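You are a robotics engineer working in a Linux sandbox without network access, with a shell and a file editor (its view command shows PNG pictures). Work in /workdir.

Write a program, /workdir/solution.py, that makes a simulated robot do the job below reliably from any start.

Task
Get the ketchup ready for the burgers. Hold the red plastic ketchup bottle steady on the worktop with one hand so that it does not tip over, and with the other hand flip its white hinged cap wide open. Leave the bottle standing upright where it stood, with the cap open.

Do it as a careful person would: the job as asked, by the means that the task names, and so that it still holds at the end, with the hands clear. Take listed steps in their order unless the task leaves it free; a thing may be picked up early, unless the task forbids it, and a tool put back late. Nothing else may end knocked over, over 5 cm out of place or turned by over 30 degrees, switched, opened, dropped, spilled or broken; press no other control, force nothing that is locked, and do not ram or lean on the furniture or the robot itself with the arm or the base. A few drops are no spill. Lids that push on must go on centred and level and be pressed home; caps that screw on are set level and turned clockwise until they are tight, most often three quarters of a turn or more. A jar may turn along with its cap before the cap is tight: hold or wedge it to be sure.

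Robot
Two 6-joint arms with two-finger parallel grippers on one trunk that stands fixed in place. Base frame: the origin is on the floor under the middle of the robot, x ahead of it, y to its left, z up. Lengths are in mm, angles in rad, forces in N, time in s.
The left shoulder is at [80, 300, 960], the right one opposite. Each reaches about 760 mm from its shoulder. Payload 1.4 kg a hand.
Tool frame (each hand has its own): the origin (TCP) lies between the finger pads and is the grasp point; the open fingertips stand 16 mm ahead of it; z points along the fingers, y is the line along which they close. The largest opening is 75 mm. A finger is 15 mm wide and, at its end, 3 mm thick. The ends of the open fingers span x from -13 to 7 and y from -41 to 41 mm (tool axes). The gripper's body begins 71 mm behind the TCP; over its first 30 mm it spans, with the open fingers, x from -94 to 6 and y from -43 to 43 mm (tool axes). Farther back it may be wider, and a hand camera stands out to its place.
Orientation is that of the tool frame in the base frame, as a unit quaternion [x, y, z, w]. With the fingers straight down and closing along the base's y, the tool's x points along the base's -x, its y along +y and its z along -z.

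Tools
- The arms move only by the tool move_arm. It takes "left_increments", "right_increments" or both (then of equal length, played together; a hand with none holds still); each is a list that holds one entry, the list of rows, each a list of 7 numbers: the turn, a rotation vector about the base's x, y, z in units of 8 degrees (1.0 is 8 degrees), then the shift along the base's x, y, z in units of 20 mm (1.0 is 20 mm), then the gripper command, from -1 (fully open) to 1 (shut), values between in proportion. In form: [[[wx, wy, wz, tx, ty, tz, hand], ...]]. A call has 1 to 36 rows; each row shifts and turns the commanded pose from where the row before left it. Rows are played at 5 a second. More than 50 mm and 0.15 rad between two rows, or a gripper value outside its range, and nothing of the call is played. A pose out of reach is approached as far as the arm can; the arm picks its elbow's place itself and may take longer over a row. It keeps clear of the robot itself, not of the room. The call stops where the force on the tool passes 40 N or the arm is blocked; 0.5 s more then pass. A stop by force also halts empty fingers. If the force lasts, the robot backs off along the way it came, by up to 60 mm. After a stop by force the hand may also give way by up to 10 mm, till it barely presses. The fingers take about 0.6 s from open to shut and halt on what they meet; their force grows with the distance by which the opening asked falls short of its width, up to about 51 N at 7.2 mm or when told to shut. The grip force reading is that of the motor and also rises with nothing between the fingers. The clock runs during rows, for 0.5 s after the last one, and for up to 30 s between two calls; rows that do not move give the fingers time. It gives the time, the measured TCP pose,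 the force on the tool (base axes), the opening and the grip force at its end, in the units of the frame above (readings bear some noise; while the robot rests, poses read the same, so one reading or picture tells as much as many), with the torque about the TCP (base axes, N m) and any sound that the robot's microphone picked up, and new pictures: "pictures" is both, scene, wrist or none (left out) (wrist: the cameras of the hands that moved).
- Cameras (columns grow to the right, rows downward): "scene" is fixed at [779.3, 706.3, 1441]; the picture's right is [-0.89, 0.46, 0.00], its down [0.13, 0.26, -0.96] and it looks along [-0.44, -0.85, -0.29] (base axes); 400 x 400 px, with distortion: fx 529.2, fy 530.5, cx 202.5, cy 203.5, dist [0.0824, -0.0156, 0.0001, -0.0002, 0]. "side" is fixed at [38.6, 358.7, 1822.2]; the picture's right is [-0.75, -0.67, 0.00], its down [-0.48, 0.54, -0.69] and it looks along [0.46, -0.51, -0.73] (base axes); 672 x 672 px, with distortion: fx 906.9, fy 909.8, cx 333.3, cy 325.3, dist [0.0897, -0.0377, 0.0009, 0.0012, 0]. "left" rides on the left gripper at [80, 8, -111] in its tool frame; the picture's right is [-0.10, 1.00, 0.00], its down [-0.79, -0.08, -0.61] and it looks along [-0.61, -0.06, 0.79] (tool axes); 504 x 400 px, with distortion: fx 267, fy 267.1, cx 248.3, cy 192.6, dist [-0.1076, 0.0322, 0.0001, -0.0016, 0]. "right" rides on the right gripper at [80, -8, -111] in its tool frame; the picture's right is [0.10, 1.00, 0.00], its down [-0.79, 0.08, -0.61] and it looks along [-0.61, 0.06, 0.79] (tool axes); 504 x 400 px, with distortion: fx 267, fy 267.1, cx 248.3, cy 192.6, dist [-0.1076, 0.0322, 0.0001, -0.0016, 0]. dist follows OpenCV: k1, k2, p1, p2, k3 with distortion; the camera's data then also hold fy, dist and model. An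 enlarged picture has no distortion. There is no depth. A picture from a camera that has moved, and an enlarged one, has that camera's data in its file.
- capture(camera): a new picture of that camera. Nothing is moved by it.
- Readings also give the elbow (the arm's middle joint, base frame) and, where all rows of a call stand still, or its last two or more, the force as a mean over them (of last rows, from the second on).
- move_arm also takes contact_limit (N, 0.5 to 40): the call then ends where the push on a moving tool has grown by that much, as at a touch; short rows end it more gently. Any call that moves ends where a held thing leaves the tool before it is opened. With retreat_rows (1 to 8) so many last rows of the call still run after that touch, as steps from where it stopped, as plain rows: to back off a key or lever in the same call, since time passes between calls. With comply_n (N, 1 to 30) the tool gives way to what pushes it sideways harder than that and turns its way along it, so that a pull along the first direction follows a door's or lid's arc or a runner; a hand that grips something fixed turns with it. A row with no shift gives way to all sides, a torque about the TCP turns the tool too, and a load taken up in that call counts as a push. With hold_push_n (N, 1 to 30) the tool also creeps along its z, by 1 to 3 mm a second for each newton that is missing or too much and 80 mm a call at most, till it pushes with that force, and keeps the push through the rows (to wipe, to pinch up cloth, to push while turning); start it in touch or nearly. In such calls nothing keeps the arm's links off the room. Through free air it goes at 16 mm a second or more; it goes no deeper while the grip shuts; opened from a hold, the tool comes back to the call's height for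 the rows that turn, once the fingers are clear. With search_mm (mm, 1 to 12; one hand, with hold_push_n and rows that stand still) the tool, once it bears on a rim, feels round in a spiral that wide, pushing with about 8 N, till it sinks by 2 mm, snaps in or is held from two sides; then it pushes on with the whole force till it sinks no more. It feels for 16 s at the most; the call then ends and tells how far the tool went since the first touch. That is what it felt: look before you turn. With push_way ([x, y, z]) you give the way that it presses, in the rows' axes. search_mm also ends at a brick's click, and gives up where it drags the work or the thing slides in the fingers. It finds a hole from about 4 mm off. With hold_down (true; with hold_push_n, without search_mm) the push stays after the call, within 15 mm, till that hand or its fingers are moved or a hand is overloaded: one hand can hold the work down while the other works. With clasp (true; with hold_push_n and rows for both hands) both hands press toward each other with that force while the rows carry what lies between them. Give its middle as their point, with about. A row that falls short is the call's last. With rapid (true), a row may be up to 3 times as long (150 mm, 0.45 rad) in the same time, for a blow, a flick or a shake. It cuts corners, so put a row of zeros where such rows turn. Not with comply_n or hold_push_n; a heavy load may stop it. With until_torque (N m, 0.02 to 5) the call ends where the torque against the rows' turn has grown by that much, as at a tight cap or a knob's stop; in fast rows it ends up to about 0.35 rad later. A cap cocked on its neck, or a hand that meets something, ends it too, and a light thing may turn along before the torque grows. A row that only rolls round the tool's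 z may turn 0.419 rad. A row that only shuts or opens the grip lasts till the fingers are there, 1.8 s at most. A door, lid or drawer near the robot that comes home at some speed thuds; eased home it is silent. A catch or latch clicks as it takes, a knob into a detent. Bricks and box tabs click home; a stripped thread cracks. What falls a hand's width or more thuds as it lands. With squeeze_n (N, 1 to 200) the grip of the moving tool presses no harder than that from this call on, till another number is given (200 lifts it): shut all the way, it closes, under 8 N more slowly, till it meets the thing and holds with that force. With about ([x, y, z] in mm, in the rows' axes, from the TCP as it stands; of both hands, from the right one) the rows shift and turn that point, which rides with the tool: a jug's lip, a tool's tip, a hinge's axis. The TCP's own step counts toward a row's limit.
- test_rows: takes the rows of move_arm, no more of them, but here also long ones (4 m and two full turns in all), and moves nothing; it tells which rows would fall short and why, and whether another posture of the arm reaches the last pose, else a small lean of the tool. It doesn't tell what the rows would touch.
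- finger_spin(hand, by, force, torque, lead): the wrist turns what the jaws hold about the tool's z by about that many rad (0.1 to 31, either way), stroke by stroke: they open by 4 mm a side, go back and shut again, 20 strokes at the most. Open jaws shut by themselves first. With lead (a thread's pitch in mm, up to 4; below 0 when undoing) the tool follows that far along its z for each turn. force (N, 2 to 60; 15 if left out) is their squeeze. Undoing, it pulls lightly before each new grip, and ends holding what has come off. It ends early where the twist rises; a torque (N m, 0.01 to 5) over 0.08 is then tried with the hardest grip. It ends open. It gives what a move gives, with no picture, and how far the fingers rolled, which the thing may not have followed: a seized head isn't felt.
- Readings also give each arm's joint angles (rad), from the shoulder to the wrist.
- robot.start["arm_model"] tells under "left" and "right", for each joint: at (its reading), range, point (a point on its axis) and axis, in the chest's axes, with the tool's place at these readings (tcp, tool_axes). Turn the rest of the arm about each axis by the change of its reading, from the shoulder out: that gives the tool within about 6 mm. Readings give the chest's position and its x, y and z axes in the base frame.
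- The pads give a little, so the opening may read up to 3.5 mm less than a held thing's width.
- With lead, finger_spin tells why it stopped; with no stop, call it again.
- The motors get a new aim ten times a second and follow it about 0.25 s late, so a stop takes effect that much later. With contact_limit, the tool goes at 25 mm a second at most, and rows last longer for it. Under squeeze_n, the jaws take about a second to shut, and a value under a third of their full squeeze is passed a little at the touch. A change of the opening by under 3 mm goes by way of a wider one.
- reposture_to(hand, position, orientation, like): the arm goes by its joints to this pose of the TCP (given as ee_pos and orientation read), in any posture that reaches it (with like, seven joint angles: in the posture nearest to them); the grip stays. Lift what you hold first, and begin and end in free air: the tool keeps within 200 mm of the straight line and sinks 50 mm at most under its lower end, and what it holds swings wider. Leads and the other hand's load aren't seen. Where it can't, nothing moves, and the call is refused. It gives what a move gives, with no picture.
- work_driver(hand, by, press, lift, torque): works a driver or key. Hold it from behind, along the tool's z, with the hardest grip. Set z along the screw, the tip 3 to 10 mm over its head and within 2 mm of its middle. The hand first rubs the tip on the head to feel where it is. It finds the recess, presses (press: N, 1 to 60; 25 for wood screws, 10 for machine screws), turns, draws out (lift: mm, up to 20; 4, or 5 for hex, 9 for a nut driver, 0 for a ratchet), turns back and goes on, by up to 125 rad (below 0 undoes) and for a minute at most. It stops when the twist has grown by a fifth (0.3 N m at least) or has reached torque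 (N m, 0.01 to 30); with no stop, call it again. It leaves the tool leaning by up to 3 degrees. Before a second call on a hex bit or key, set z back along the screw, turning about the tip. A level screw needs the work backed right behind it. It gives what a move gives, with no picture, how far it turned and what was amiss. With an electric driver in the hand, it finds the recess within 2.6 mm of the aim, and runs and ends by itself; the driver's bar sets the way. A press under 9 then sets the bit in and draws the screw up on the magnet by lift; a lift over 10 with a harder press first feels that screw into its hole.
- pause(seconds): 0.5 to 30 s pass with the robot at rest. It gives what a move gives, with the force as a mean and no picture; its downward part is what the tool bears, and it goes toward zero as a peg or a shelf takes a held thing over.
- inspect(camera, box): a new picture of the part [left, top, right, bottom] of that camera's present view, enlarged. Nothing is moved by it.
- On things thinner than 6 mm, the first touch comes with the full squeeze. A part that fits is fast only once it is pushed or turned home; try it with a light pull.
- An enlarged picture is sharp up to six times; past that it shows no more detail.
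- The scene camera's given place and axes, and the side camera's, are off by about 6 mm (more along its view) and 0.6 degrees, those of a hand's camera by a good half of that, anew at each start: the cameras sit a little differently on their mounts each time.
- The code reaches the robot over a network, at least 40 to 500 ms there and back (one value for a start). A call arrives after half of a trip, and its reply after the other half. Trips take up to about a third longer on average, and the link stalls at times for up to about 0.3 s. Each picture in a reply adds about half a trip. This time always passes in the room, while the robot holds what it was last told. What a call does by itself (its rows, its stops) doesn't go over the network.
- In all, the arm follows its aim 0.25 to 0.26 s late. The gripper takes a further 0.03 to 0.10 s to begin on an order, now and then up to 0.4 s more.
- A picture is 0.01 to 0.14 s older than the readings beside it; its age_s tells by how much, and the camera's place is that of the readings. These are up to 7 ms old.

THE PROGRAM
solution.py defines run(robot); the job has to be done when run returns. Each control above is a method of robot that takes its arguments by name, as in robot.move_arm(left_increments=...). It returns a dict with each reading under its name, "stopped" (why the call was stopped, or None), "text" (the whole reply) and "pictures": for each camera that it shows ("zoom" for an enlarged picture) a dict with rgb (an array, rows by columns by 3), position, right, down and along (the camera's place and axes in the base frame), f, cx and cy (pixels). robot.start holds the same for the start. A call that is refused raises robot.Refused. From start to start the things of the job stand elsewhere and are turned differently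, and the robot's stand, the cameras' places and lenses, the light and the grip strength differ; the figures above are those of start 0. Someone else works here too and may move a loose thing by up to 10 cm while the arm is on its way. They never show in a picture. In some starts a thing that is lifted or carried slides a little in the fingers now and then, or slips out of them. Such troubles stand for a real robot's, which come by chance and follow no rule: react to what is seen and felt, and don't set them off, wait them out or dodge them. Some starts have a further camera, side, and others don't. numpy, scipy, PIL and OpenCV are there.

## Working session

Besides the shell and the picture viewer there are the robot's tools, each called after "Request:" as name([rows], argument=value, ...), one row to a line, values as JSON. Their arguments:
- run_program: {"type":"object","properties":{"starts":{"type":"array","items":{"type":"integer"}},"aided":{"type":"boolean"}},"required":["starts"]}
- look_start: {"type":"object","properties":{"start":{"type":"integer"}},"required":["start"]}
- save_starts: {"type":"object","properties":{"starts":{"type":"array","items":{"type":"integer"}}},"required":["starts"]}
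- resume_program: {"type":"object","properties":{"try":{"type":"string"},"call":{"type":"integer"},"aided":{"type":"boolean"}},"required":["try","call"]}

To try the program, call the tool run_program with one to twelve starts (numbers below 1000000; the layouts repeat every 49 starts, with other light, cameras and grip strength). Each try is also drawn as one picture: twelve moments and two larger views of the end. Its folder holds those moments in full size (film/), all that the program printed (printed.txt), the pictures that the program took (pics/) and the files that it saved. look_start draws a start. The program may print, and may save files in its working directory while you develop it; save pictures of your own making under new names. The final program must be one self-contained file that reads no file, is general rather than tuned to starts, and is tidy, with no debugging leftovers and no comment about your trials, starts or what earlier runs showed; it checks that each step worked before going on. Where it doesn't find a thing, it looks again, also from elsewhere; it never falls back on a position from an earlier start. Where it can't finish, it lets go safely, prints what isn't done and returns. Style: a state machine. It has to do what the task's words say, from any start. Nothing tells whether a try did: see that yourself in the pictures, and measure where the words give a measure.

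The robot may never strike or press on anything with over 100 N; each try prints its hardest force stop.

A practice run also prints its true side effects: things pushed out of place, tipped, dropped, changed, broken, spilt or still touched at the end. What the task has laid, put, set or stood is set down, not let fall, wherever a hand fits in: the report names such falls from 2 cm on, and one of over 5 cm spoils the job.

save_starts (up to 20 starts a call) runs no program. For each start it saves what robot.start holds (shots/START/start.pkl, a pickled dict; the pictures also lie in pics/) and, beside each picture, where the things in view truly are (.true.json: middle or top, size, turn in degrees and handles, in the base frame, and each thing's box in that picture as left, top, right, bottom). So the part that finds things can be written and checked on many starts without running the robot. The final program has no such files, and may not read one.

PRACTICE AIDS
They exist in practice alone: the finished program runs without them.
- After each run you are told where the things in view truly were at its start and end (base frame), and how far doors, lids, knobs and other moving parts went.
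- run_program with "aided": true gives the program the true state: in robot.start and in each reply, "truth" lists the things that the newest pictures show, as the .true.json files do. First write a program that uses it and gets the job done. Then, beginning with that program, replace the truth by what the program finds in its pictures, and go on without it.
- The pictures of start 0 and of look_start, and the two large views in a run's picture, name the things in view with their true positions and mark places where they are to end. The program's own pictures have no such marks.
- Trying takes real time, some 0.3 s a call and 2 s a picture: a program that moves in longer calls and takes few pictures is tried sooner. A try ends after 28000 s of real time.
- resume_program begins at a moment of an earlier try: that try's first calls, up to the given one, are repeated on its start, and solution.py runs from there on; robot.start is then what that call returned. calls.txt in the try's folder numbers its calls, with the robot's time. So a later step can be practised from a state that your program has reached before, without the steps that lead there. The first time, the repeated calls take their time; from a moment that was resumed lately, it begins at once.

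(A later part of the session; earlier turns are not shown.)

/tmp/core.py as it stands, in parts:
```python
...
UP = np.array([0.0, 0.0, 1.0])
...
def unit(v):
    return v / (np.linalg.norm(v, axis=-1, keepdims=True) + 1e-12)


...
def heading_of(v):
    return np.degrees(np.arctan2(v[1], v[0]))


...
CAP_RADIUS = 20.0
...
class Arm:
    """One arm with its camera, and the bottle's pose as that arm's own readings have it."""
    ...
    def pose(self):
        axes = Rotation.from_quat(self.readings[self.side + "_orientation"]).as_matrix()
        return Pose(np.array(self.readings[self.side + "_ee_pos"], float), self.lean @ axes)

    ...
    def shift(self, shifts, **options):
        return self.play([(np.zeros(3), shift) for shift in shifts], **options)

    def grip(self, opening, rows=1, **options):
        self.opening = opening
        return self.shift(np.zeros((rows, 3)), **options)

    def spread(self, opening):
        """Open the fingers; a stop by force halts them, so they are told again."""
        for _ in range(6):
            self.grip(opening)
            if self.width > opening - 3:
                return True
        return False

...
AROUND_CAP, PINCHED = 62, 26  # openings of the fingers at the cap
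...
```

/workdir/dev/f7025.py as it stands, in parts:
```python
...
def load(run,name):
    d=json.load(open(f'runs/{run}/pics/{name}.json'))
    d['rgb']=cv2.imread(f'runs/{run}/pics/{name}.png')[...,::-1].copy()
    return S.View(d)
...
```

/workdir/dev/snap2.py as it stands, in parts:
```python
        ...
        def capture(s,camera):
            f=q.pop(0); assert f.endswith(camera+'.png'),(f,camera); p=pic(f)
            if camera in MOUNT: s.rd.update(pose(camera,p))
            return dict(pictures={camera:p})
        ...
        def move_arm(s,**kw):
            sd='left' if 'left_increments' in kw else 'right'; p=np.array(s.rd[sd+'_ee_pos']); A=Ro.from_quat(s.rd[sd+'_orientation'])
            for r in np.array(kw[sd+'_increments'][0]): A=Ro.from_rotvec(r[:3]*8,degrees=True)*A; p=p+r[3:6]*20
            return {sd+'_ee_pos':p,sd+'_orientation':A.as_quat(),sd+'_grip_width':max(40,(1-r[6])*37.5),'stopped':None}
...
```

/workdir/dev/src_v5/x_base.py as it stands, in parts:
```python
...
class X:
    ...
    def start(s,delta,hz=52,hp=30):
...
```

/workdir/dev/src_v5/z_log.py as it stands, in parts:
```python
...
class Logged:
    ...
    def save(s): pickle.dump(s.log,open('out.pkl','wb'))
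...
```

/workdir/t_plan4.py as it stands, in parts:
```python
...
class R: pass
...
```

View /workdir/dev/m.png

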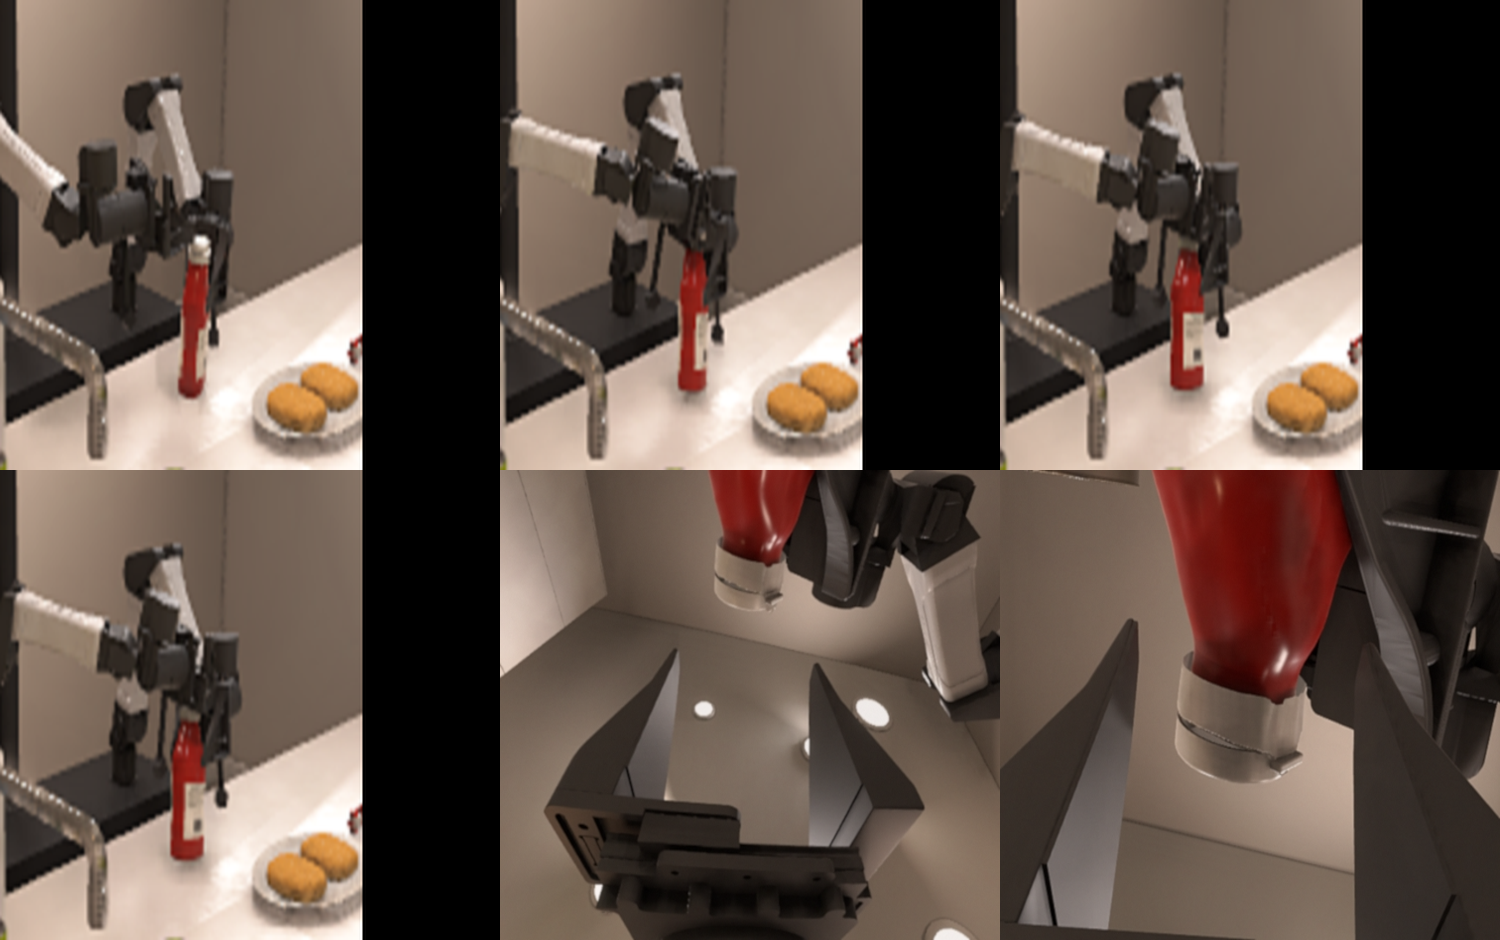

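```bash
cd /workdir && cat src/z_log.py src/y_dev.py src/y_state.py src/y_res.py; cat src/a_head.py src/b_vision.py src/c_arm.py src/d_job.py > /tmp/core.py
(cat /tmp/core.py; cat <<'E'

def run(robot):
    rd=dict(robot.start)
    def st(t):
        print(t, rd.get('clock'), 'stopped', rd.get('stopped'))
        for s in ('right','left'):
            print('   ',s, np.round(rd[s+'_ee_pos']), 'F',np.round(rd[s+'_contact_force']), 'w',rd[s+'_grip_width'],'g',rd[s+'_grasp_force'])
    def mv(rows,op):
        g=1-2*op/75
        rd.update(robot.move_arm(right_increments=[[[0,0,0,0,0,z/20,g] for z in rows]]))
    st('43'); print(rd['text'][:400])
    mv([15],62); st('44'); print(rd['text'][:400])
    mv([0],62); st('45'); print(rd['text'][:400])
    mv([0],62); st('46'); print(rd['text'][:300])
    robot.capture(camera='right'); robot.capture(camera='left')
E
) > solution.py
```

```text
# ---- development harness
import pickle
np.set_printoptions(suppress=True,precision=1,linewidth=200)
class Logged:
    def __init__(s,robot): s._r=robot; s.start=robot.start; s.Refused=robot.Refused; s.log=[('start',{},robot.start)]; s.T={}; s.last={}; s.T0={}; s.note(robot.start)
    def note(s,r):
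        s.last.update({k:v for k,v in r.items() if k!='pictures'})
        for t in r.get('truth') or []: s.T[t['name'].split()[-1]]=t; s.T0.setdefault(t['name'].split()[-1],t)
    def __getattr__(s,n):
        def f(**kw):
            r=getattr(s._r,n)(**kw); s.log.append((n,kw,r)); s.note(r)
            if r.get('stopped') and 'held thing' not in r['stopped']: print(' F!' if 'force on the tool' in r['stopped'] else r['stopped'][:90],end=' ')
            return r
        return f
    def save(s): pickle.dump(s.log,open('out.pkl','wb'))
def I(v): return str([int(round(float(x))) for x in v]).replace(' ','')

SH=[]
_fit=fit_bottle
def fit_bottle(*a,**k):
    r=_fit(*a,**k); SH.append(r[1]); return r
_track=Arm.track
def track(s,span):
    ok=_track(s,span); print(' %d'%(100*SH[-1]),end=''); return ok
Arm.track=track
class Dev(Job):
    def note(s,t):
        B=s.opener
        if t=='s': return print('%d '%(B.bottle.into(B.pose.out([6.5,level(s.holder.heading)[0]*39,16]))[2]-200),end='')
        print('',t,'' if 'turn' in t else I(B.bottle.into(B.pose.place)),end=';')
    def plan(s):
        st=super().plan(); print(s.holder.side,int(s.turn_needed),int(s.opener.heading-s.turn_needed-90),s.opener.pitch,end=':'); return st
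    def tilt_note(s,b):
        T=s.robot.T; R=s.holder.bottle.axes
        if T:
            ax=np.array(T['lid']['axis']); x=-ax; top=np.array(T['lid']['pivot'])-20*unit(np.cross(UP,x)); z=unit(top-T['bottle']['centre']); print(' tilt',I(np.degrees(z@R)[:2]),end='')
        print('/',None if b is None else I(np.degrees(b.axes[:,2]@R)[:2]),'%d'%(100*SH[-1]),end=';')
    def check_bottle(s):
        st=super().check_bottle(); r=s.robot
        print(' away',I(s.holder.bottle.place-s.home),I(np.subtract(r.T['bottle']['centre'],r.T0['bottle']['centre'])) if r.T0 else '',end=';'); return st
    def read_lid(s,arm,view):
        e=super().read_lid(arm,view); T=s.robot.T; a=T['lid']['now'] if T else -1
        print('\nLID %.0f/%s'%(a,e),'fit %d'%(100*SH[-1]),I(s.holder.bottle.into(s.holder.pose.place)),'%dN'%s.holder.squeeze,end=' ')
        s.data.append(dict(view=dict(rgb=view.rgb,position=view.eye,right=view.axes[0],down=view.axes[1],along=view.axes[2],f=view.focal[0],fy=view.focal[1],cx=view.centre[0],cy=view.centre[1]),bottle=tuple(arm.bottle),angle=a,heading=arm.heading))
        return e
    def fingertip_at(s,*p):
        if p[2]==250:
            B=s.opener; print('tip',I(B.bottle.into(B.pose.out([6.5,level(s.holder.heading)[0]*39,16]))),I(s.holder.bottle.into(s.holder.pose.place)),end='')
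        return super().fingertip_at(*p)
    def restart(s): print('RESTART'); return super().restart()
def run(robot):
    r=Logged(robot); j=Dev(r); j.data=[]
    try: j.run()
    finally: r.save(); pickle.dump(j.data,open('lids.pkl','wb'))
STATE=b'gASVQR4AAAAAAABdlCh9lCiMBGFybXOUXZQofZQojARzaWRllIwEbGVmdJSMBGJhc2WUjBZudW1weS5fY29yZS5tdWx0aWFycmF5lIwMX3JlY29uc3RydWN0lJOUjAVudW1weZSMB25kYXJyYXmUk5RLAIWUQwFilIeUUpQoSwFLA4WUaAuMBWR0eXBllJOUjAJmOJSJiIeUUpQoSwOMATyUTk5OSv////9K/////0sAdJRiiUMYAAAAAAAATkAAAAAAAMByQAAAAAAAAI5AlHSUYowHb3BlbmluZ5RHQEJAAAAAAACMBGxlYW6UaApoDUsAhZRoD4eUUpQoSwFLA0sDhpRoF4lDSHSiL29D/e8/LbavidYkOz/dfuBwbHaav6XgFliCQGi/z6tqyhHY7z9M8FXc6Tu5v2KlrVKzSpo/rS8G9sQ+uT/r+hQ2W9XvP5R0lGKMBW1vdW50lGgKaA1LAIWUaA+HlFKUKEsBSwOFlGgXiUMYBTRp+Db9DUBKD1GmFz/yv3csBzIW5RrAlHSUYowHYmFsYW5jZZRoCmgNSwCFlGgPh5RSlChLAUsDhZRoF4lDGJgMwTravO8/AAAAAAAA8D81gFQDSDXwP5R0lGKMBmJvdHRsZZRoCmgNSwCFlGgPh5RSlChLAUsDhZRoF4lDGP1oCUkYUnxA5jT6hgh8RsDhZkOy3MmMQJR0lGJoCmgNSwCFlGgPh5RSlChLAUsDSwOGlGgXiUNIkz0YULoJ0z96TwgzKY3uP0jHv2vKd/s7fU8IMymN7r+TPRhQugnTP4iRU1mf7PG7f9exDaNxgLyJ3txlKY1sPAMAAAAAAPA/lHSUYoaUjAdoZWFkaW5nlEsAjAVwaXRjaJRLAHV9lChoBYwFcmlnaHSUaAdoCmgNSwCFlGgPh5RSlChLAUsDhZRoF4lDGAAAAAAAAE5AAAAAAADAcsAAAAAAAACOQJR0lGJoHEs+aB1oCmgNSwCFlGgPh5RSlChLAUsDSwOGlGgXiUNIHjoU7Rn97z8aUttESJAwv8qwd9zFPJu/tH9RscvH3D4PJlJnpv/vP8iaJltN7oK/L2eZYRY9mz/M8hbbfeyCPwF0cl3A/O8/lHSUYmgkaApoDUsAhZRoD4eUUpQoSwFLA4WUaBeJQxiW/08Gu7L0v9Y+a10Cz+c/jvxjjDf5CUCUdJRiaCtoCmgNSwCFlGgPh5RSlChLAUsDhZRoF4lDGLHgUtnedfA/AAAAAAAA8D/Z35P9PdnvP5R0lGJoMmgKaA1LAIWUaA+HlFKUKEsBSwOFlGgXiUMYAP7R3HeCfEAkpAdvKlNEwOyL+jyyQYxAlHSUYmgKaA1LAIWUaA+HlFKUKEsBSwNLA4aUaBeJQ0idJo1e7V3PPwxkza04Bu8/4L07Deiw+7sTZM2tOAbvv50mjV7tXc8/qDb7H3lJITyDaOOTv/5vPFcBT//w84S8/P//////7z+UdJRihpRoQGgIjAZzY2FsYXKUk5RoF0MIR3GIMwa8YkCUhpRSlGhBSxR1ZYwGaG9sZGVylGgGjANqb2KUfZQojARob21llGgKaA1LAIWUaA+HlFKUKEsBSwOFlGgXiUMY9552N2SrfEB+eMzoTJRGwDEmfjmLqoxAlHSUYowLZ3JpcF9oZWlnaHSUaGpoF0MIcbMhWe44kECUhpRSlIwLdHVybl9uZWVkZWSUaGpoF0MIAAAAAAAAOcCUhpRSlIwJdHVybl9tYWRllGhqaBdDCDqKQ5wx4DjAlIaUUpSMCWxpZF9hbmdsZZRLAIwNbGlrZWx5X2FuZ2xlc5SMCGJ1aWx0aW5zlIwFcmFuZ2WUk5RLAEt5SwGHlFKUjAZzd2luZ3OUSwCMBGxhY2uUjCd0aGUgY2FwIGlzIG9wZW4gYnkgb25seSBhYm91dCAwIGRlZ3JlZXOUdYwGdmlzaXRzlH2UKIwEV0FLRZRLAYwGU1VSVkVZlEsBjARQTEFOlEsBjAhBUFBST0FDSJRLAYwESE9MRJRLAYwHRVhBTUlORZRLAowHVU5MQVRDSJRLAXWMA2tleZRoCmgNSwCFlGgPh5RSlChLAUsDhZRoF4lDGGVGGb6OJ3xAi5/3KXEvQsBxsyFZ7jiQQJR0lGJ1fZQoaAJdlCh9lChoBW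gGaAdoCmgNSwCFlGgPh5RSlChLAUsDhZRoF4lDGAAAAAAAAE5AAAAAAADAckAAAAAAAACOQJR0lGJoHEs+aB1oCmgNSwCFlGgPh5RSlChLAUsDSwOGlGgXiUNIzZ7Lmrn67z/l6IjbqhI6v5KipZmpXqI/Rm8RkdosNz9VqItC/v/vP3C08ayDS1Q/lEUgI7leor/F4d8U9BJUv3aPKCm4+u8/lHSUYmgkaApoDUsAhZRoD4eUUpQoSwFLA4WUaBeJQxhy2DxKTxP1v/brkOv1q/u/bHrYYv9Dpz+UdJRiaCtoCmgNSwCFlGgPh5RSlChLAUsDhZRoF4lDGFwo9cGOW/A/AAAAAAAA8D89L8fzcjzvP5R0lGJoMmgKaA1LAIWUaA+HlFKUKEsBSwOFlGgXiUMYoactt2FIgUBAwlG5RoMpQPf/kXbmb4xAlHSUYmgKaA1LAIWUaA+HlFKUKEsBSwNLA4aUaBeJQ0jG9HkUlfQ6v42AltL//+8/Kwiuo4CaQjyRgJbS///vv5j0eRSV9Dq/5GyfuOKnUbxBwgETH7dJvB4DJeN73xI8/P//////7z+UdJRihpRoQGhqaBdDCCafDqtYBz5AlIaUUpRoQUsAdX2UKGgFaENoB2gKaA1LAIWUaA+HlFKUKEsBSwOFlGgXiUMYAAAAAAAATkAAAAAAAMBywAAAAAAAAI5AlHSUYmgcR0BCQAAAAAAAaB1oCmgNSwCFlGgPh5RSlChLAUsDSwOGlGgXiUNIkUK96g/57z8cH12EYJ5Fv9/L6JeLEKW/2ye5tdZzXT8qHwEk3PzvPzV34gE1Spw/DYoY2RYMpT8vdeYXdlecv6Xfvznv9e8/lHSUYmgkaApoDUsAhZRoD4eUUpQoSwFLA4WUaBeJQxhHBK2zrLEIQN9IBjClcRBAJAzT1cW+vD+UdJRiaCtoCmgNSwCFlGgPh5RSlChLAUsDhZRoF4lDGCUGgZVDi/A/AAAAAAAA8D+Uv4igX/LuP5R0lGJoMmgKaA1LAIWUaA+HlFKUKEsBSwOFlGgXiUMYRU3c7yHcgUDAPg8MKwIeQKTF1aZcF4xAlHSUYmgKaA1LAIWUaA+HlFKUKEsBSwNLA4aUaBeJQ0iV3xJzRDLAv+kyYqYnvu8/4hfPukgbzDvrMmKmJ77vv3zfEnNEMsC/aVtYE+A4wrtvzCCn1SVzvH8pE6ukWYY8AAAAAAAA8D+UdJRihpRoQEu0aEFLAHVlaG5oQ2hvfZQoaHFoCmgNSwCFlGgPh5RSlChLAUsDhZRoF4lDGG/8KUA3/IFAOEoH103OIkAe9ZNcOBeMQJR0lGJoeGhqaBdDCKTF1aZcv49AlIaUUpRofGhqaBdDCAAAAAAAgEFAlIaUUpRogGhqaBdDCG2weKpTfEFAlIaUUpRohEsAaIVoiEsAS3lLAYeUUpRoi0sAaIyMJ3RoZSBjYXAgaXMgb3BlbiBieSBvbmx5IGFib3V0IDAgZGVncmVlc5R1aI59lChokEsBaJFLAWiSSwFok0sBaJRLAWiVSwJolksBdWiXaApoDUsAhZRoD4eUUpQoSwFLA4WUaBeJQxilDsHRDtOBQFgrbCRb0fa/pMXVply/j0CUdJRidX2UKGgCXZQofZQoaAVoBmgHaApoDUsAhZRoD4eUUpQoSwFLA4WUaBeJQxgAAAAAAABOQAAAAAAAwHJAAAAAAAAAjkCUdJRiaBxHQEJAAAAAAABoHWgKaA1LAIWUaA+HlFKUKEsBSwNLA4aUaBeJQ0gTnDwe///vPxzVN2SOJUs/O8PHMtTGOb/szDD+kWxLv0kuABoC/u8/MRlyrjOQlr/OdgsL95I4P1MZeiZJkJY/q4OHrAL+7z+UdJRiaCRoCmgNSwCFlGgPh5RSlChLAUsDhZRoF4lDGJ7CzbuaXvi/4jvnaqPhDkAKszIv02Xtv5R0lGJoK2gKaA1LAIWUaA+HlFKUKEsBSwOFlGgXiUMYqjTk3GcX8D8AAAAAAADwP79h7RvWvu4/lHSUYmgyaApoDUsAhZRoD4eUUpQoSwFLA4WUaBeJQxhRrODNFAp/QMsZ7hCPVD5AVyeD8qBAjECUdJRiaApoDUsAhZRoD4eUUpQoSwFLA0sDhpRoF4lDSFqRZ6eGJtU/MI2l7Lkz7j9Q3+V+/TmrOzSNpey5M+6/XpFnp4Ym1T8YRw/KWrjSu7tin7a55nE84ITTgf1phjwFAAAAAADwP5R0lGKGlGhASwBoQUsAdX2UKGgFaENoB2gKaA1LAIWUaA+HlFKUKEsBSwOFlGgXiUMYAAAAAAAATkAAAAAAAMBywAAAAAAAAI5AlHSUYmgcSz5oHWgKaA1LAIWUaA+HlFKUKEsBSwNLA4aUaBeJQ0g5RVIe6O3vPz52+UGI2F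s/8FyzYuD/sD9BRSaX4TFlvzbgGe4//+8/gA19d740iz/5sWWQ//2wv4S00NVvf4u/RzPGsTHt7z+UdJRiaCRoCmgNSwCFlGgPh5RSlChLAUsDhZRoF4lDGCBIvaegK+q/iYaNOG3u9L/sJG5ms2Xtv5R0lGJoK2gKaA1LAIWUaA+HlFKUKEsBSwOFlGgXiUMYjFfgHr/57z8AAAAAAADwP7g5dptjt+8/lHSUYmgyaApoDUsAhZRoD4eUUpQoSwFLA4WUaBeJQxgQTx7971h+QFpTLQcMRi9AZjQDQ95SjECUdJRiaApoDUsAhZRoD4eUUpQoSwFLA0sDhpRoF4lDSPq3NMx6BNI/OQcUV6u07j86h5/ltONVPDwHFFertO6/+7c0zHoE0j/Wwn4OzqFlPJ0lnd82mmI8vHYH9PhfYTwDAAAAAADwP5R0lGKGlGhAaGpoF0MIROzsGIy/YkCUhpRSlGhBSwB1ZWhuaAZob32UKGhxaApoDUsAhZRoD4eUUpQoSwFLA4WUaBeJQxgsNSoNZCp/QGICBVRSyTxAyLWXziYyjECUdJRiaHhoamgXQwhYJ4PyoOiPQJSGlFKUaHxoamgXQwgAAAAAAIBLwJSGlFKUaIBoamgXQwgRsbNjMH5LwJSGlFKUaIRLA2iFaIhLAEt5SwGHlFKUaItLAGiMjCd0aGUgY2FwIGlzIG9wZW4gYnkgb25seSBhYm91dCAzIGRlZ3JlZXOUdWiOfZQoaJBLAWiRSwFokksBaJNLAWiUSwFolUsCaJZLAXVol2gKaA1LAIWUaA+HlFKUKEsBSwOFlGgXiUMYU9RttobafkDeBJu8pWlDQFgng/Kg6I9AlHSUYnV9lChoAl2UKH2UKGgFaAZoB2gKaA1LAIWUaA+HlFKUKEsBSwOFlGgXiUMYAAAAAAAATkAAAAAAAMByQAAAAAAAAI5AlHSUYmgcSz5oHWgKaA1LAIWUaA+HlFKUKEsBSwNLA4aUaBeJQ0i7FuM0Q9bvP/zZY8zO83E/aSklwNPIuT9pm+OGnrpCv8vtZtIh+u8/Qc3i+Y9fo7+DXHG49865v5J48ZG/PqM/gS1+73HQ7z+UdJRiaCRoCmgNSwCFlGgPh5RSlChLAUsDhZRoF4lDGEHKV6t/hAXA6NDHYzeZGEAozmHJJl4iQJR0lGJoK2gKaA1LAIWUaA+HlFKUKEsBSwOFlGgXiUMYUsxzIgjp7z8AAAAAAADwPwkDqPfxlu4/lHSUYmgyaApoDUsAhZRoD4eUUpQoSwFLA4WUaBeJQxggQIz1pC96QIo1q5S7nlzAg/2vh90/jUCUdJRiaApoDUsAhZRoD4eUUpQoSwFLA0sDhpRoF4lDSPsGoBK3TNu/ZeZfNlfx7D/noGwqIus3PGfmXzZX8ey/+AagErdM27/R+pypBpMnPKk4OioBUfW7sh6Jgtjcfrz5///////vP5R0lGKGlGhAaGpoF0MI+LU0WwYePkCUhpRSlGhBSwB1fZQoaAVoQ2gHaApoDUsAhZRoD4eUUpQoSwFLA4WUaBeJQxgAAAAAAABOQAAAAAAAwHLAAAAAAAAAjkCUdJRiaBxHQEJAAAAAAABoHWgKaA1LAIWUaA+HlFKUKEsBSwNLA4aUaBeJQ0gEhp3NSP/vP0Nvo6dLDl2/PtYO3B7Tij8eNdMJzltKP7weH03E6e8/9bW1IM/Ysj+qWCBI7wSLv2YgN3ey17K/7jPklxDp7z+UdJRiaCRoCmgNSwCFlGgPh5RSlChLAUsDhZRoF4lDGGDBUcsSKQpA2qjXEzGO/r+ITB6EZdP0v5R0lGJoK2gKaA1LAIWUaA+HlFKUKEsBSwOFlGgXiUMYrq2tra2t7T8AAAAAAADwPylcj8L16PA/lHSUYmgyaApoDUsAhZRoD4eUUpQoSwFLA4WUaBeJQxi7JOxx6qB7QPXfCoUdKVzAQ6lZQPyRjECUdJRiaApoDUsAhZRoD4eUUpQoSwFLA0sDhpRoF4lDSN6ADsxm9Ny/vg/AuK2J7D9naNvixPARPL0PwLitiey/34AOzGb03L//yEHKERjCOxRTz2hsUVc8ke+hFLD1czz////////vP5R0lGKGlGhAS7RoQUsAdWVobmhDaG99lChocWgKaA1LAIWUaA+HlFKUKEsBSwOFlGgXiUMYeen5a7vGe0Aio1MgyxhcwKdSJoocgYxAlHSUYmh4aGpoF0MIotQsIP4ckECUhpRSlGh8aGpoF0MIAAAAAAAARECUhpRSlGiAaGpoF0MIBKVl0vzwQ0CUhpRSlGiESwNohWiISwBLeUsBh5RSlGiLSwBojIwndGhlIGNhcCBpcyBvcGVuIGJ5IG9ubHkgYWJvdXQgMyBkZWdyZWVzlHVojn2UKGiQSwFokU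sBaJJLAWiTSwFolEsBaJVLAmiWSwF1aJdoCmgNSwCFlGgPh5RSlChLAUsDhZRoF4lDGAiNaN8HYHtAmqeBBFQrXsCi1Cwg/hyQQJR0lGJ1fZQoaAJdlCh9lChoBWgGaAdoCmgNSwCFlGgPh5RSlChLAUsDhZRoF4lDGAAAAAAAAE5AAAAAAADAckAAAAAAAACOQJR0lGJoHEs+aB1oCmgNSwCFlGgPh5RSlChLAUsDSwOGlGgXiUNIlEh8RzX97z96aah92eNOv4bSSLLstpo/dEOm1fN1Qz8/eEQQRP/vPwR8PMHvY4s/BEAq5J25mr9INwJzbFmLv+mquJR6/O8/lHSUYmgkaApoDUsAhZRoD4eUUpQoSwFLA4WUaBeJQxh4+//pBdPxP4na/pXooQVAcgGj4yzHBMCUdJRiaCtoCmgNSwCFlGgPh5RSlChLAUsDhZRoF4lDGAGrVQCrVfA/AAAAAAAA8D9QhUa/6uXuP5R0lGJoMmgKaA1LAIWUaA+HlFKUKEsBSwOFlGgXiUMYNO63L3m2gkCRsIf8tU42wPe62GrOFYxAlHSUYmgKaA1LAIWUaA+HlFKUKEsBSwNLA4aUaBeJQ0ha3oBr1ya3P2Wi4lpu3u+/OOxmvKRXOzxiouJabt7vP03egGvXJrc/sIdm5so6LbybUT25GC1zPELTpDtRlX88AQAAAAAA8D+UdJRihpRoQGhqaBdDCLI85hmLCGlAlIaUUpRoQUsAdX2UKGgFaENoB2gKaA1LAIWUaA+HlFKUKEsBSwOFlGgXiUMYAAAAAAAATkAAAAAAAMBywAAAAAAAAI5AlHSUYmgcR0BCQAAAAAAAaB1oCmgNSwCFlGgPh5RSlChLAUsDSwOGlGgXiUNIVOJwZ0f/7z+Fp6dWdwpiv9r104Oyy4o/f026UHXYUT8c96B2tuLvP60fMqU8oLU/zyII/bUUi7+XGzvN0J61v0Jn0I4D4u8/lHSUYmgkaApoDUsAhZRoD4eUUpQoSwFLA4WUaBeJQxhdS243mwjMv3zbXNrrXdm/WN9HTpjP6j+UdJRiaCtoCmgNSwCFlGgPh5RSlChLAUsDhZRoF4lDGNs6w9h9b/E/AAAAAAAA8D+q33NLnPrtP5R0lGJoMmgKaA1LAIWUaA+HlFKUKEsBSwOFlGgXiUMYN897puVZgkDx+ru3nXk7wGCQjbyncYxAlHSUYmgKaA1LAIWUaA+HlFKUKEsBSwNLA4aUaBeJQ0jO7g9csiWyP6nJBDNk6++/M9KZEP1MALyryQQzZOvvP8nuD1yyJbI/ACUvbyOfKjyt1eEZtK1evCa4aEE4noQ8AgAAAAAA8D+UdJRihpRoQEsAaEFLAHVlaG5oQ2hvfZQoaHFoCmgNSwCFlGgPh5RSlChLAUsDhZRoF4lDGNWk/E9LaIJAgXVmrxzJOsC8PFG0F2OMQJR0lGJoeGhqaBdDCDDIRt7TDJBAlIaUUpRofGhqaBdDCAAAAAAAgFFAlIaUUpRogGhqaBdDCJ2GM8zpblFAlIaUUpRohEsAaIVoiEsAS3lLAYeUUpRoi0sAaIyMJ3RoZSBjYXAgaXMgb3BlbiBieSBvbmx5IGFib3V0IDAgZGVncmVlc5R1aI59lChokEsBaJFLAWiSSwFok0sBaJRLAWiVSwJolksBdWiXaApoDUsAhZRoD4eUUpQoSwFLA4WUaBeJQxjfsrK7IFWCQOGgRitHOkLAMMhG3tMMkECUdJRidX2UKGgCXZQofZQoaAVoBmgHaApoDUsAhZRoD4eUUpQoSwFLA4WUaBeJQxgAAAAAAABOQAAAAAAAwHJAAAAAAAAAjkCUdJRiaBxLPmgdaApoDUsAhZRoD4eUUpQoSwFLA0sDhpRoF4lDSKqMtSus7O8/bdKqiiIZJT/64hatJJOxv4Hlt395CD2/+cD+Oe7/7z+g3M+69sNwv6goZ9wPk7E/0ddQdrrZcD8+KbmWmuzvP5R0lGJoJGgKaA1LAIWUaA+HlFKUKEsBSwOFlGgXiUMYmu27UB9o+j89aDHlJkIDQOjxgoN+bva/lHSUYmgraApoDUsAhZRoD4eUUpQoSwFLA4WUaBeJQxhrGSzyWJrvPwAAAAAAAPA/wUR/J6sl8D+UdJRiaDJoCmgNSwCFlGgPh5RSlChLAUsDhZRoF4lDGFf1GE+DZ39AgY/eUnm0J8CKx6IawimMQJR0lGJoCmgNSwCFlGgPh5RSlChLAUsDSwOGlGgXiUNIZhplhz+8pj/5KXBl6/fvvwB7jc+Cg/079SlwZev37z83GmWHP7ymPzCr/JIME/W7lA9kxCd/Y7w/8hVymQR7vPz//////+8/lHSUYoaUaEBoamgXQwg4wI7mH8VnQJSGlFKUaEFLFHV9lChoBWhDaA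doCmgNSwCFlGgPh5RSlChLAUsDhZRoF4lDGAAAAAAAAE5AAAAAAADAcsAAAAAAAACOQJR0lGJoHEdAQkAAAAAAAGgdaApoDUsAhZRoD4eUUpQoSwFLA0sDhpRoF4lDSIsN1UaZ5u8/X8C8CTGDXr9+6peieiO0vzkWTa5dh2A/yNUC9/f/7z9vHH1lIg1fPxHd1Vw6I7Q/jEH4+BvHYL/aW44lmebvP5R0lGJoJGgKaA1LAIWUaA+HlFKUKEsBSwOFlGgXiUMYbnM2HiKgAUBedVgapeYJwNdLUGWExAHAlHSUYmgraApoDUsAhZRoD4eUUpQoSwFLA4WUaBeJQxgZS36x5BfvPwAAAAAAAPA/de+QqCLE7z+UdJRiaDJoCmgNSwCFlGgPh5RSlChLAUsDhZRoF4lDGAiUmmKwAYBAqeej4aQwN8BOybP1PbCLQJR0lGJoCmgNSwCFlGgPh5RSlChLAUsDSwOGlGgXiUNIoEpYYFIhqz/HBla/ffTvv4Af2+Zc0iy8vQZWv3307z/ISlhgUiGrP7ohuEdkKCE8nOPHkDZwOLzUUvcQO6KRvAEAAAAAAPA/lHSUYoaUaEBLAGhBSwB1ZWhuaENob32UKGhxaApoDUsAhZRoD4eUUpQoSwFLA4WUaBeJQxiTt37TkiKAQDRBtQvmZznA3U9RyJafi0CUdJRiaHhoamgXQwhOybP1PViPQJSGlFKUaHxoamgXQwgAAAAAAABJQJSGlFKUaIBoamgXQwgh/8RlgOtIQJSGlFKUaIRLAGiFaIhLAEt5SwGHlFKUaItLAGiMjCd0aGUgY2FwIGlzIG9wZW4gYnkgb25seSBhYm91dCAwIGRlZ3JlZXOUdWiOfZQoaJBLAWiRSwFokksBaJNLAWiUSwFolUsCaJZLAXVol2gKaA1LAIWUaA+HlFKUKEsBSwOFlGgXiUMYI2w6TCb8f0BnBM6m3hZAwE7Js/U9WI9AlHSUYnVlLg=='
import base64
def restored(r,cls):
    d=min(pickle.loads(base64.b64decode(STATE)),key=lambda d:np.linalg.norm(d['key']-r.start[d['holder']+'_ee_pos'])); j=cls.__new__(cls); j.robot=r; readings=dict(r.start); j.arms=[]
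    for a in d['arms']:
        A=Arm.__new__(Arm); vars(A).update(a); A.bottle=Pose(*A.bottle); A.robot=r; A.readings=readings; j.arms.append(A)
    j.holder,j.opener=j.arms if d['holder']=='left' else j.arms[::-1]
    vars(j).update(d['job']); j.visits=Counter({State[k]:v for k,v in d['visits'].items()}); j.data=[]
    H=j.holder; H.opening=H.width-3; turn,shift=H.at(*ON_BODY).way_to(H.pose)
    for a in j.arms: a.bottle=a.bottle.spun(turn[2])
    j.opener.heading-=turn[2]; j.turn_made+=turn[2]
    return j
def bulge(j,t):
    j.opener.look(); T=j.robot.T
    print('\n',t,'bulge',T['bottle'].get('top_z',0)-T['lid']['pivot'][2],'w %.1f %.0fN'%(j.holder.width,j.holder.squeeze),T['bottle']['centre'],T['lid']['now'],end=' ')
```

Request:
resume_program(try="126_start8090", call=43)

```text
start 8090: the program ran to its end; ended at 57 s after 5 calls; force stops 2, the hardest at 44 N; side effects: ketchup lid is still touched; ketchup is still touched; picture: runs/127_start8090/film.png
truly, at the start (base frame, mm): tomato ketchup bottle middle [492.0, 102.0, 1008.0], turned 9.0 degrees; tomato ketchup bottle flip lid middle [492.0, 102.0, 1110.0], turned to -0.0 degrees (shut 0.0, open 150.0); kitchen roll middle [428.0, -417.0, 1025.0], turned -60.0 degrees; dish brush middle [400.0, -625.0, 930.0], turned -78.0 degrees; washing-up liquid middle [410.0, -800.0, 979.0], turned -90.0 degrees; washing-up liquid pump middle [420.0, -800.0, 1079.0], slid to -0.0 (shut 0.0, open 13.0); bun top middle [681.0, 282.0, 931.0]; serving platter middle [682.0, 225.0, 920.0], turned -90.0 degrees; sponge middle [550.0, -680.0, 926.0]; bun top middle [681.0, 169.0, 931.0]; tongs middle [618.0, 566.0, 925.0], turned 92.0 degrees
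truly, at the end (base frame, mm): tomato ketchup bottle middle [461.0, 98.0, 1010.0]; tomato ketchup bottle flip lid middle [440.0, 116.0, 1107.0], turned to 2.0 degrees (shut 0.0, open 150.0); bun top middle [681.0, 169.0, 931.0]; serving platter middle [682.0, 225.0, 920.0], turned -90.0 degrees; bun top middle [681.0, 282.0, 931.0]
truly, parts that move: tomato ketchup bottle flip lid turns from 0 (shut) to 150 (open) degrees: -0 at the start, -0 to 22.4 on the way, 2 at the end; washing-up liquid pump slides from 0 (shut) to 13 (open) mm: -0 at the start, -0 to -0 on the way, -0 at the end
43 48.9 stopped stopped in row 4 (right hand): the force on the tool passed its limit at 44 N (the readings are from after the stop); the commanded pose is now the measured one
    right [ 468.  130. 1093.] F [-3. 27.  3.] w 34.3 g 49.8
    left [ 459.  114. 1036.] F [-1.  3. -0.] w 40.5 g 23.4
clock: 48.9
left_ee_pos: [458.6, 113.9, 1035.5]
left_orientation: [0.415, 0.558, -0.39, 0.604]
left_contact_force: [-0.8, 3.4, -0.3]
left_wrist_torque: [-0.69, 0.03, -0.66]
left_grip_width: 40.5
left_grasp_force: 23.4
left_joint angles: [0.089, 0.166, 0.0, 2.293, -0.965, 0.449, 0.003]
left_elbow: [127.0, 293.4, 1217.1]
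right_ee_pos: [468.3, 130.5, 1093.1]
right_orientation: [-0.507, 0.597, 0.456, 
44 49.6 stopped stopped in row 1 (right hand): the force on the tool passed its limit at 40 N (the readings are from after the stop); the commanded pose is now the measured one
    right [ 443.  140. 1101.] F [-5.  2. -5.] w 35.2 g 5.1
    left [ 440.  118. 1039.] F [-1.  1.  0.] w 41.8 g 12.4
clock: 49.6
left_ee_pos: [440.5, 117.9, 1039.0]
left_orientation: [0.466, 0.515, -0.398, 0.599]
left_contact_force: [-1.3, 1.2, 0.0]
left_wrist_torque: [-0.17, -0.23, -0.16]
left_grip_width: 41.8
left_grasp_force: 12.4
left_joint angles: [0.063, 0.15, 0.0, 2.313, -1.007, 0.312, -0.04]
left_elbow: [122.2, 294.5, 1221.6]
right_ee_pos: [443.3, 140.0, 1101.4]
right_orientation: [-0.531, 0.549, 0.513, 
45 55.7 stopped None
    right [ 436.  146. 1108.] F [-0. -2.  1.] w 57.5 g 0.1
    left [ 435.  124. 1041.] F [2. 1. 1.] w 58.9 g 29.3
clock: 55.7
left_ee_pos: [434.9, 123.9, 1040.8]
left_orientation: [0.481, 0.502, -0.405, 0.594]
left_contact_force: [2.1, 1.4, 1.3]
left_mean force: [2.0, 1.06, 0.38]
left_wrist_torque: [0.01, 0.14, -0.36]
left_grip_width: 58.9
left_grasp_force: 29.3
left_joint angles: [0.04, 0.148, 0.0, 2.311, -1.026, 0.251, -0.035]
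left_elbow: [120.9, 297.6, 1218.6]
right_ee_pos: [436.5, 145.6, 1107.8]
right_ori
46 56.5 stopped None
    right [ 436.  146. 1108.] F [-1. -3.  0.] w 57.5 g 0.0
    left [ 435.  124. 1041.] F [1. 1. 0.] w 58.9 g 29.3
clock: 56.5
left_ee_pos: [434.9, 123.8, 1040.8]
left_orientation: [0.481, 0.502, -0.405, 0.594]
left_contact_force: [1.3, 0.6, 0.1]
left_mean force: [1.8, 0.93, 0.25]
left_wrist_torque: [0.09, 0.21, -0.21]
left_grip_width: 58.9
left_grasp_force: 29.3
left_joint angles: [0.04, 0.148, 0.0, 2.311, -1.0
```

```bash
cd /workdir && ls runs/127_start8090/pics runs/127_start8090/film; python3 -c "
from PIL import Image
import glob
fs=sorted(glob.glob('runs/127_start8090/pics/*.png'))[-2:]
ims=[Image.open(f).convert('RGB').resize((756,600),Image.LANCZOS) for f in fs]
m=Image.new('RGB',(1512,600))
for k,c in enumerate(ims): m.paste(c.rotate(180),(k*756,0))
m.save('dev/m.png'); print(fs)
"; cp dev/solution_v5.py solution.py
```

```text
runs/127_start8090/film:
00_0s.png
01_8s.png
02_14s.png
03_20s.png
04_27s.png
05_32s.png
06_32s.png
07_38s.png
08_43s.png
09_49s.png
10_56s.png
11_57s.png

runs/127_start8090/pics:
057_right.json
057_right.png
058_left.json
058_left.png
['runs/127_start8090/pics/057_right.png', 'runs/127_start8090/pics/058_left.png']
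```

View /workdir/dev/m.png

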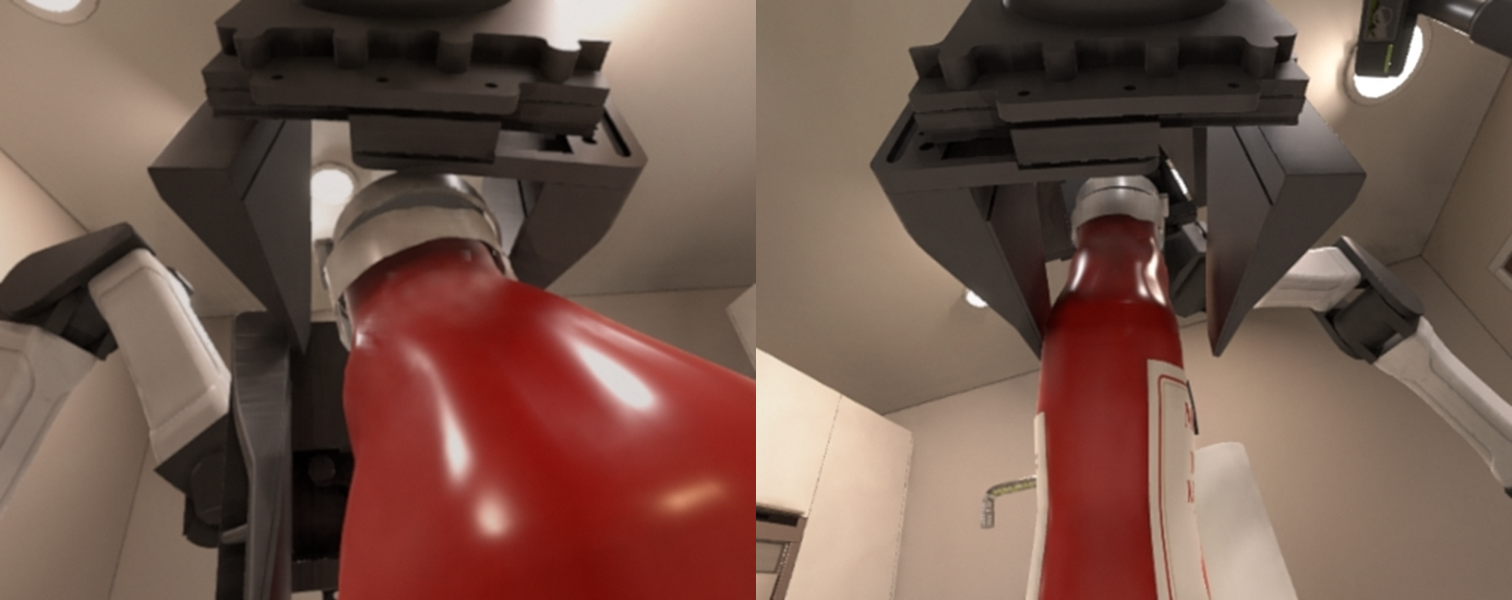

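```bash
cd /workdir && (cat /tmp/core.py; cat <<'E'

np.set_printoptions(suppress=True,precision=2,linewidth=200)
def run(robot):
    rd=dict(robot.start)
    def st(t):
        rd.update(robot.capture(camera='right'))
        T={x['name'].split()[-1]:x for x in rd.get('truth') or []}
        print(t, rd.get('clock'), 'lid', T['lid']['now'], T['lid']['pivot'], T['bottle']['centre'])
        for s in ('right','left'):
            z=Rotation.from_quat(rd[s+'_orientation']).as_matrix()[:,2]
            print('   ',s, np.round(rd[s+'_ee_pos']),'head %d pitch %d'%(heading_of(z),-np.degrees(np.arcsin(z[2]))), 'F',np.round(rd[s+'_contact_force']), 'w',rd[s+'_grip_width'],'g',rd[s+'_grasp_force'], np.array(rd[s+'_joint angles']))
    def mv(rows,op,**k):
        g=1-2*op/75
        r=robot.move_arm(right_increments=[[[0,0,0,0,0,z/20,g] for z in rows]],**k); rd.update(r); print(r['stopped'] and r['stopped'][:80])
    st('42')
    mv([0,0],26,squeeze_n=200); st('pinched')
    mv([15],26); st('up1')
    mv([15],26); st('up2')
    mv([15],26); st('up3')
E
) > solution.py
```

```text
(no output)
```

Request:
resume_program(try="126_start8090", call=42, aided=true)

```text
start 8090: the program ran to its end; ended at 52 s after 9 calls; force stops 1, the hardest at 40 N; side effects: ketchup is still touched; picture: runs/128_start8090/film.png
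truly, at the start (base frame, mm): tomato ketchup bottle middle [492.0, 102.0, 1008.0], turned 9.0 degrees; tomato ketchup bottle flip lid middle [492.0, 102.0, 1110.0], turned to -0.0 degrees (shut 0.0, open 150.0); kitchen roll middle [428.0, -417.0, 1025.0], turned -60.0 degrees; dish brush middle [400.0, -625.0, 930.0], turned -78.0 degrees; washing-up liquid middle [410.0, -800.0, 979.0], turned -90.0 degrees; washing-up liquid pump middle [420.0, -800.0, 1079.0], slid to -0.0 (shut 0.0, open 13.0); bun top middle [681.0, 282.0, 931.0]; serving platter middle [682.0, 225.0, 920.0], turned -90.0 degrees; sponge middle [550.0, -680.0, 926.0]; bun top middle [681.0, 169.0, 931.0]; tongs middle [618.0, 566.0, 925.0], turned 92.0 degrees
truly, at the end (base frame, mm): tomato ketchup bottle middle [486.0, 91.0, 1010.0]; tomato ketchup bottle flip lid middle [489.0, 92.0, 1116.0], turned to 18.1 degrees (shut 0.0, open 150.0); bun top middle [681.0, 169.0, 931.0]; serving platter middle [682.0, 225.0, 920.0], turned -90.0 degrees; bun top middle [681.0, 282.0, 931.0]
truly, parts that move: tomato ketchup bottle flip lid turns from 0 (shut) to 150 (open) degrees: -0 at the start, -0 to 18.1 on the way, 18.1 at the end; washing-up liquid pump slides from 0 (shut) to 13 (open) mm: -0 at the start, -0 to -0 on the way, -0 at the end
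42 47.2 lid 0.1 [511.0, 101.0, 1105.0] [488.0, 92.0, 1009.0]
    right [ 494.   81. 1085.] head 82 pitch 18 F [-6. -4. -2.] w 62.0 g 0.1 [ 0.52  0.58  0.    1.09  0.41  0.72 -0.41]
    left [ 477.  107. 1036.] head -63 pitch -2 F [-6. -1. -0.] w 40.4 g 21.7 [ 0.13  0.18  0.    2.27 -0.94  0.59  0.02]
stopped in row 1 (right hand): the force on the tool passed its limit at 40 N (t
pinched 48.4 lid 0.9 [503.0, 101.0, 1105.0] [484.0, 91.0, 1009.0]
    right [ 494.   93. 1096.] head 81 pitch 16 F [4. 2. 3.] w 39.4 g 60.4 [ 0.54  0.57  0.    1.1   0.33  0.74 -0.33]
    left [ 470.  104. 1035.] head -65 pitch -1 F [1. 1. 1.] w 40.4 g 21.0 [ 0.13  0.18  0.    2.27 -0.94  0.55  0.03]
None
up1 49.4 lid 14.4 [504.0, 100.0, 1106.0] [485.0, 91.0, 1010.0]
    right [ 485.   84. 1123.] head 84 pitch 15 F [-9. -3. -3.] w 25.8 g 0.0 [ 0.52  0.57  0.    1.    0.44  0.67 -0.35]
    left [ 472.  104. 1036.] head -65 pitch -1 F [-2. -0. -0.] w 40.8 g 21.0 [ 0.13  0.18  0.    2.27 -0.94  0.56  0.03]
None
up2 50.4 lid 17.2 [505.0, 100.0, 1106.0] [485.0, 91.0, 1010.0]
    right [ 484.   82. 1127.] head 84 pitch 16 F [-10.  -6.  -6.] w 25.8 g 0.0 [ 0.52  0.59  0.    0.92  0.54  0.67 -0.35]
    left [ 472.  104. 1036.] head -65 pitch -1 F [-2. -1.  1.] w 40.8 g 20.6 [ 0.13  0.18  0.    2.27 -0.94  0.56  0.03]
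None
up3 51.4 lid 18.1 [505.0, 100.0, 1106.0] [486.0, 91.0, 1010.0]
    right [ 485.   81. 1139.] head 84 pitch 17 F [-5. -2. -3.] w 25.8 g 0.0 [ 0.52  0.63  0.    0.8   0.63  0.67 -0.35]
    left [ 472.  104. 1036.] head -65 pitch -1 F [-1.  0.  0.] w 40.8 g 20.9 [ 0.13  0.18  0.    2.27 -0.94  0.56  0.03]
```

```bash
cd /workdir && cp dev/solution_v5.py solution.py && cat > dev/over.py <<'E'
import glob,pickle,numpy as np,os,sys
from scipy.spatial.transform import Rotation as R
from multiprocessing import Pool
def one(f):
    out=[]
    try: log=pickle.load(open(f,'rb'))
    except Exception as e: return out
    if not isinstance(log,list): return out
    last={}
    for i,e in enumerate(log):
        if not (isinstance(e,tuple) and len(e)==3 and isinstance(e[2],dict)): return out
        n,kw,r=e
        if n=='move_arm' and kw.get('squeeze_n')==200:
            s='left' if 'left_increments' in kw else 'right'; o='right' if s=='left' else 'left'
            rows=kw[s+'_increments'][0]
            if len(rows)==5 and abs(rows[2][5]-0.75)<1e-6 and s+'_ee_pos' in last:
                z=R.from_quat(last[s+'_orientation']).as_matrix()[:,2]*[1,1,0]; z/=np.linalg.norm(z)
                zo=R.from_quat(last[o+'_orientation']).as_matrix()[:,2]*[1,1,0]; zo/=np.linalg.norm(zo)
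                d=np.subtract(r[s+'_ee_pos'],last[s+'_ee_pos']); h=np.subtract(r[o+'_ee_pos'],last[o+'_ee_pos'])
                r2=log[i+1][2] if i+1<len(log) and s+'_ee_pos' in log[i+1][2] else r
                d2=np.subtract(r2[s+'_ee_pos'],last[s+'_ee_pos'])
                out.append((f.split('/')[1],i,d@z,d[2],h@z,r[s+'_grip_width'],'force' in (r['stopped'] or ''),d2@z,'force' in (r2['stopped'] or ''),np.degrees(np.arccos(z@zo)),r2[o+'_grip_width']))
        last.update({k:v for k,v in r.items() if k!='pictures'})
    return out
fs=[f for f in glob.glob('runs/*/out.pkl') if int(f.split('/')[1].split('_')[0])>=60]
with Pool(4) as p: res=sum(p.map(one,fs),[])
print(len(fs),len(res))
a=np.array([x[2:] for x in res],float)
print('fwd percentiles',np.percentile(a[:,0],[0,5,25,50,75,95,99,100]).round())
print('stopped',a[:,4].mean(),'second stopped',a[:,6].sum())
for x in sorted(res,key=lambda x:-x[2])[:14]: print(x[0],x[1],np.round(np.array(x[2:],float)))
E
time python3 dev/over.py
```

```text
77 122
fwd percentiles [-45. -13.  -3.   3.   5.  13.  30.  42.]
stopped 0.29508196721311475 second stopped 0.0
069_start5001 44 [ 42.  20.  -2.  30.   1.  29.   0. 155.  40.]
069_start5000 49 [ 31.  34.  -1.  26.   1.  28.   0. 150.  39.]
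108_start7043 47 [ 28.  43.  -4.  26.   1.  25.   0. 149.  38.]
078_start6073 47 [ 19.  39.   6.  26.   1.  14.   0. 119.  39.]
067_start4031 370 [ 15.  31.   0.  26.   1.  12.   0. 156.  39.]
069_start5010 44 [ 13.  35.   5.  26.   1.   8.   0. 130.  40.]
067_start4020 47 [ 13.  42.  -4.  26.   0.  12.   0. 148.  40.]
070_start5048 43 [ 12.  35.   2.  26.   1.  12.   0. 120.  42.]
108_start8069 44 [ 12.  47.  -3.  26.   1.  10.   0. 144.  41.]
068_start4031 215 [ 11.  22.   1.  26.   1.   5.   0. 157.  39.]
070_start5001 42 [  9.  32.  -2.  26.   1.   7.   0. 155.  40.]
068_start4031 33 [  9.  35.   6.  26.   0.   7.   0. 155.  40.]
099_start6122 42 [  8.   9.  -0.  33.   1.  12.   0. 120.  38.]
068_start4031 75 [  8.  30.   3.  26.   0.   6.   0. 155.  40.]
real	0m3.279s
user	0m0.842s
sys	0m1.258s
```

```bash
cd /workdir && (cat /tmp/core.py; cat <<'E'

np.set_printoptions(suppress=True,precision=2,linewidth=200)
def run(robot):
    rd=dict(robot.start)
    robot.start['pictures']={s:robot.capture(camera=s)['pictures'][s] for s in ('left','right')}
    side='right' if rd['right_ee_pos'][2]>rd['left_ee_pos'][2] else 'left'
    O=Arm(robot,side,rd); H=Arm(robot,'left' if side=='right' else 'right',rd)
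    ahead=unit(O.pose.axes[:,2]*[1,1,0]); P=O.pose.place; Q=H.pose.place
    def st(t,s=None):
        r=robot.capture(camera=H.side)
        T={x['name'].split()[-1]:x for x in r.get('truth') or []}
        print(t, s and s[:70], 'lid', T['lid']['now'], T['lid']['pivot'], T['bottle']['centre'],'O',np.round(O.pose.place-P),O.width,O.squeeze,'H',np.round(H.pose.place-Q),H.width,H.squeeze)
    st('0')
    slid=49 if abs(P[1]-130)<2 else 42
    st('loose',O.grip(2*CAP_RADIUS))
    st('back',O.shift([-slid*ahead/3]*3))
    O.opening=AROUND_CAP
    st('up',O.shift([15*UP]))
    st('spread',str(O.spread(AROUND_CAP)))
    st('out',O.shift([-15*ahead]*4))
E
) > solution.py
```

```text
(no output)
```

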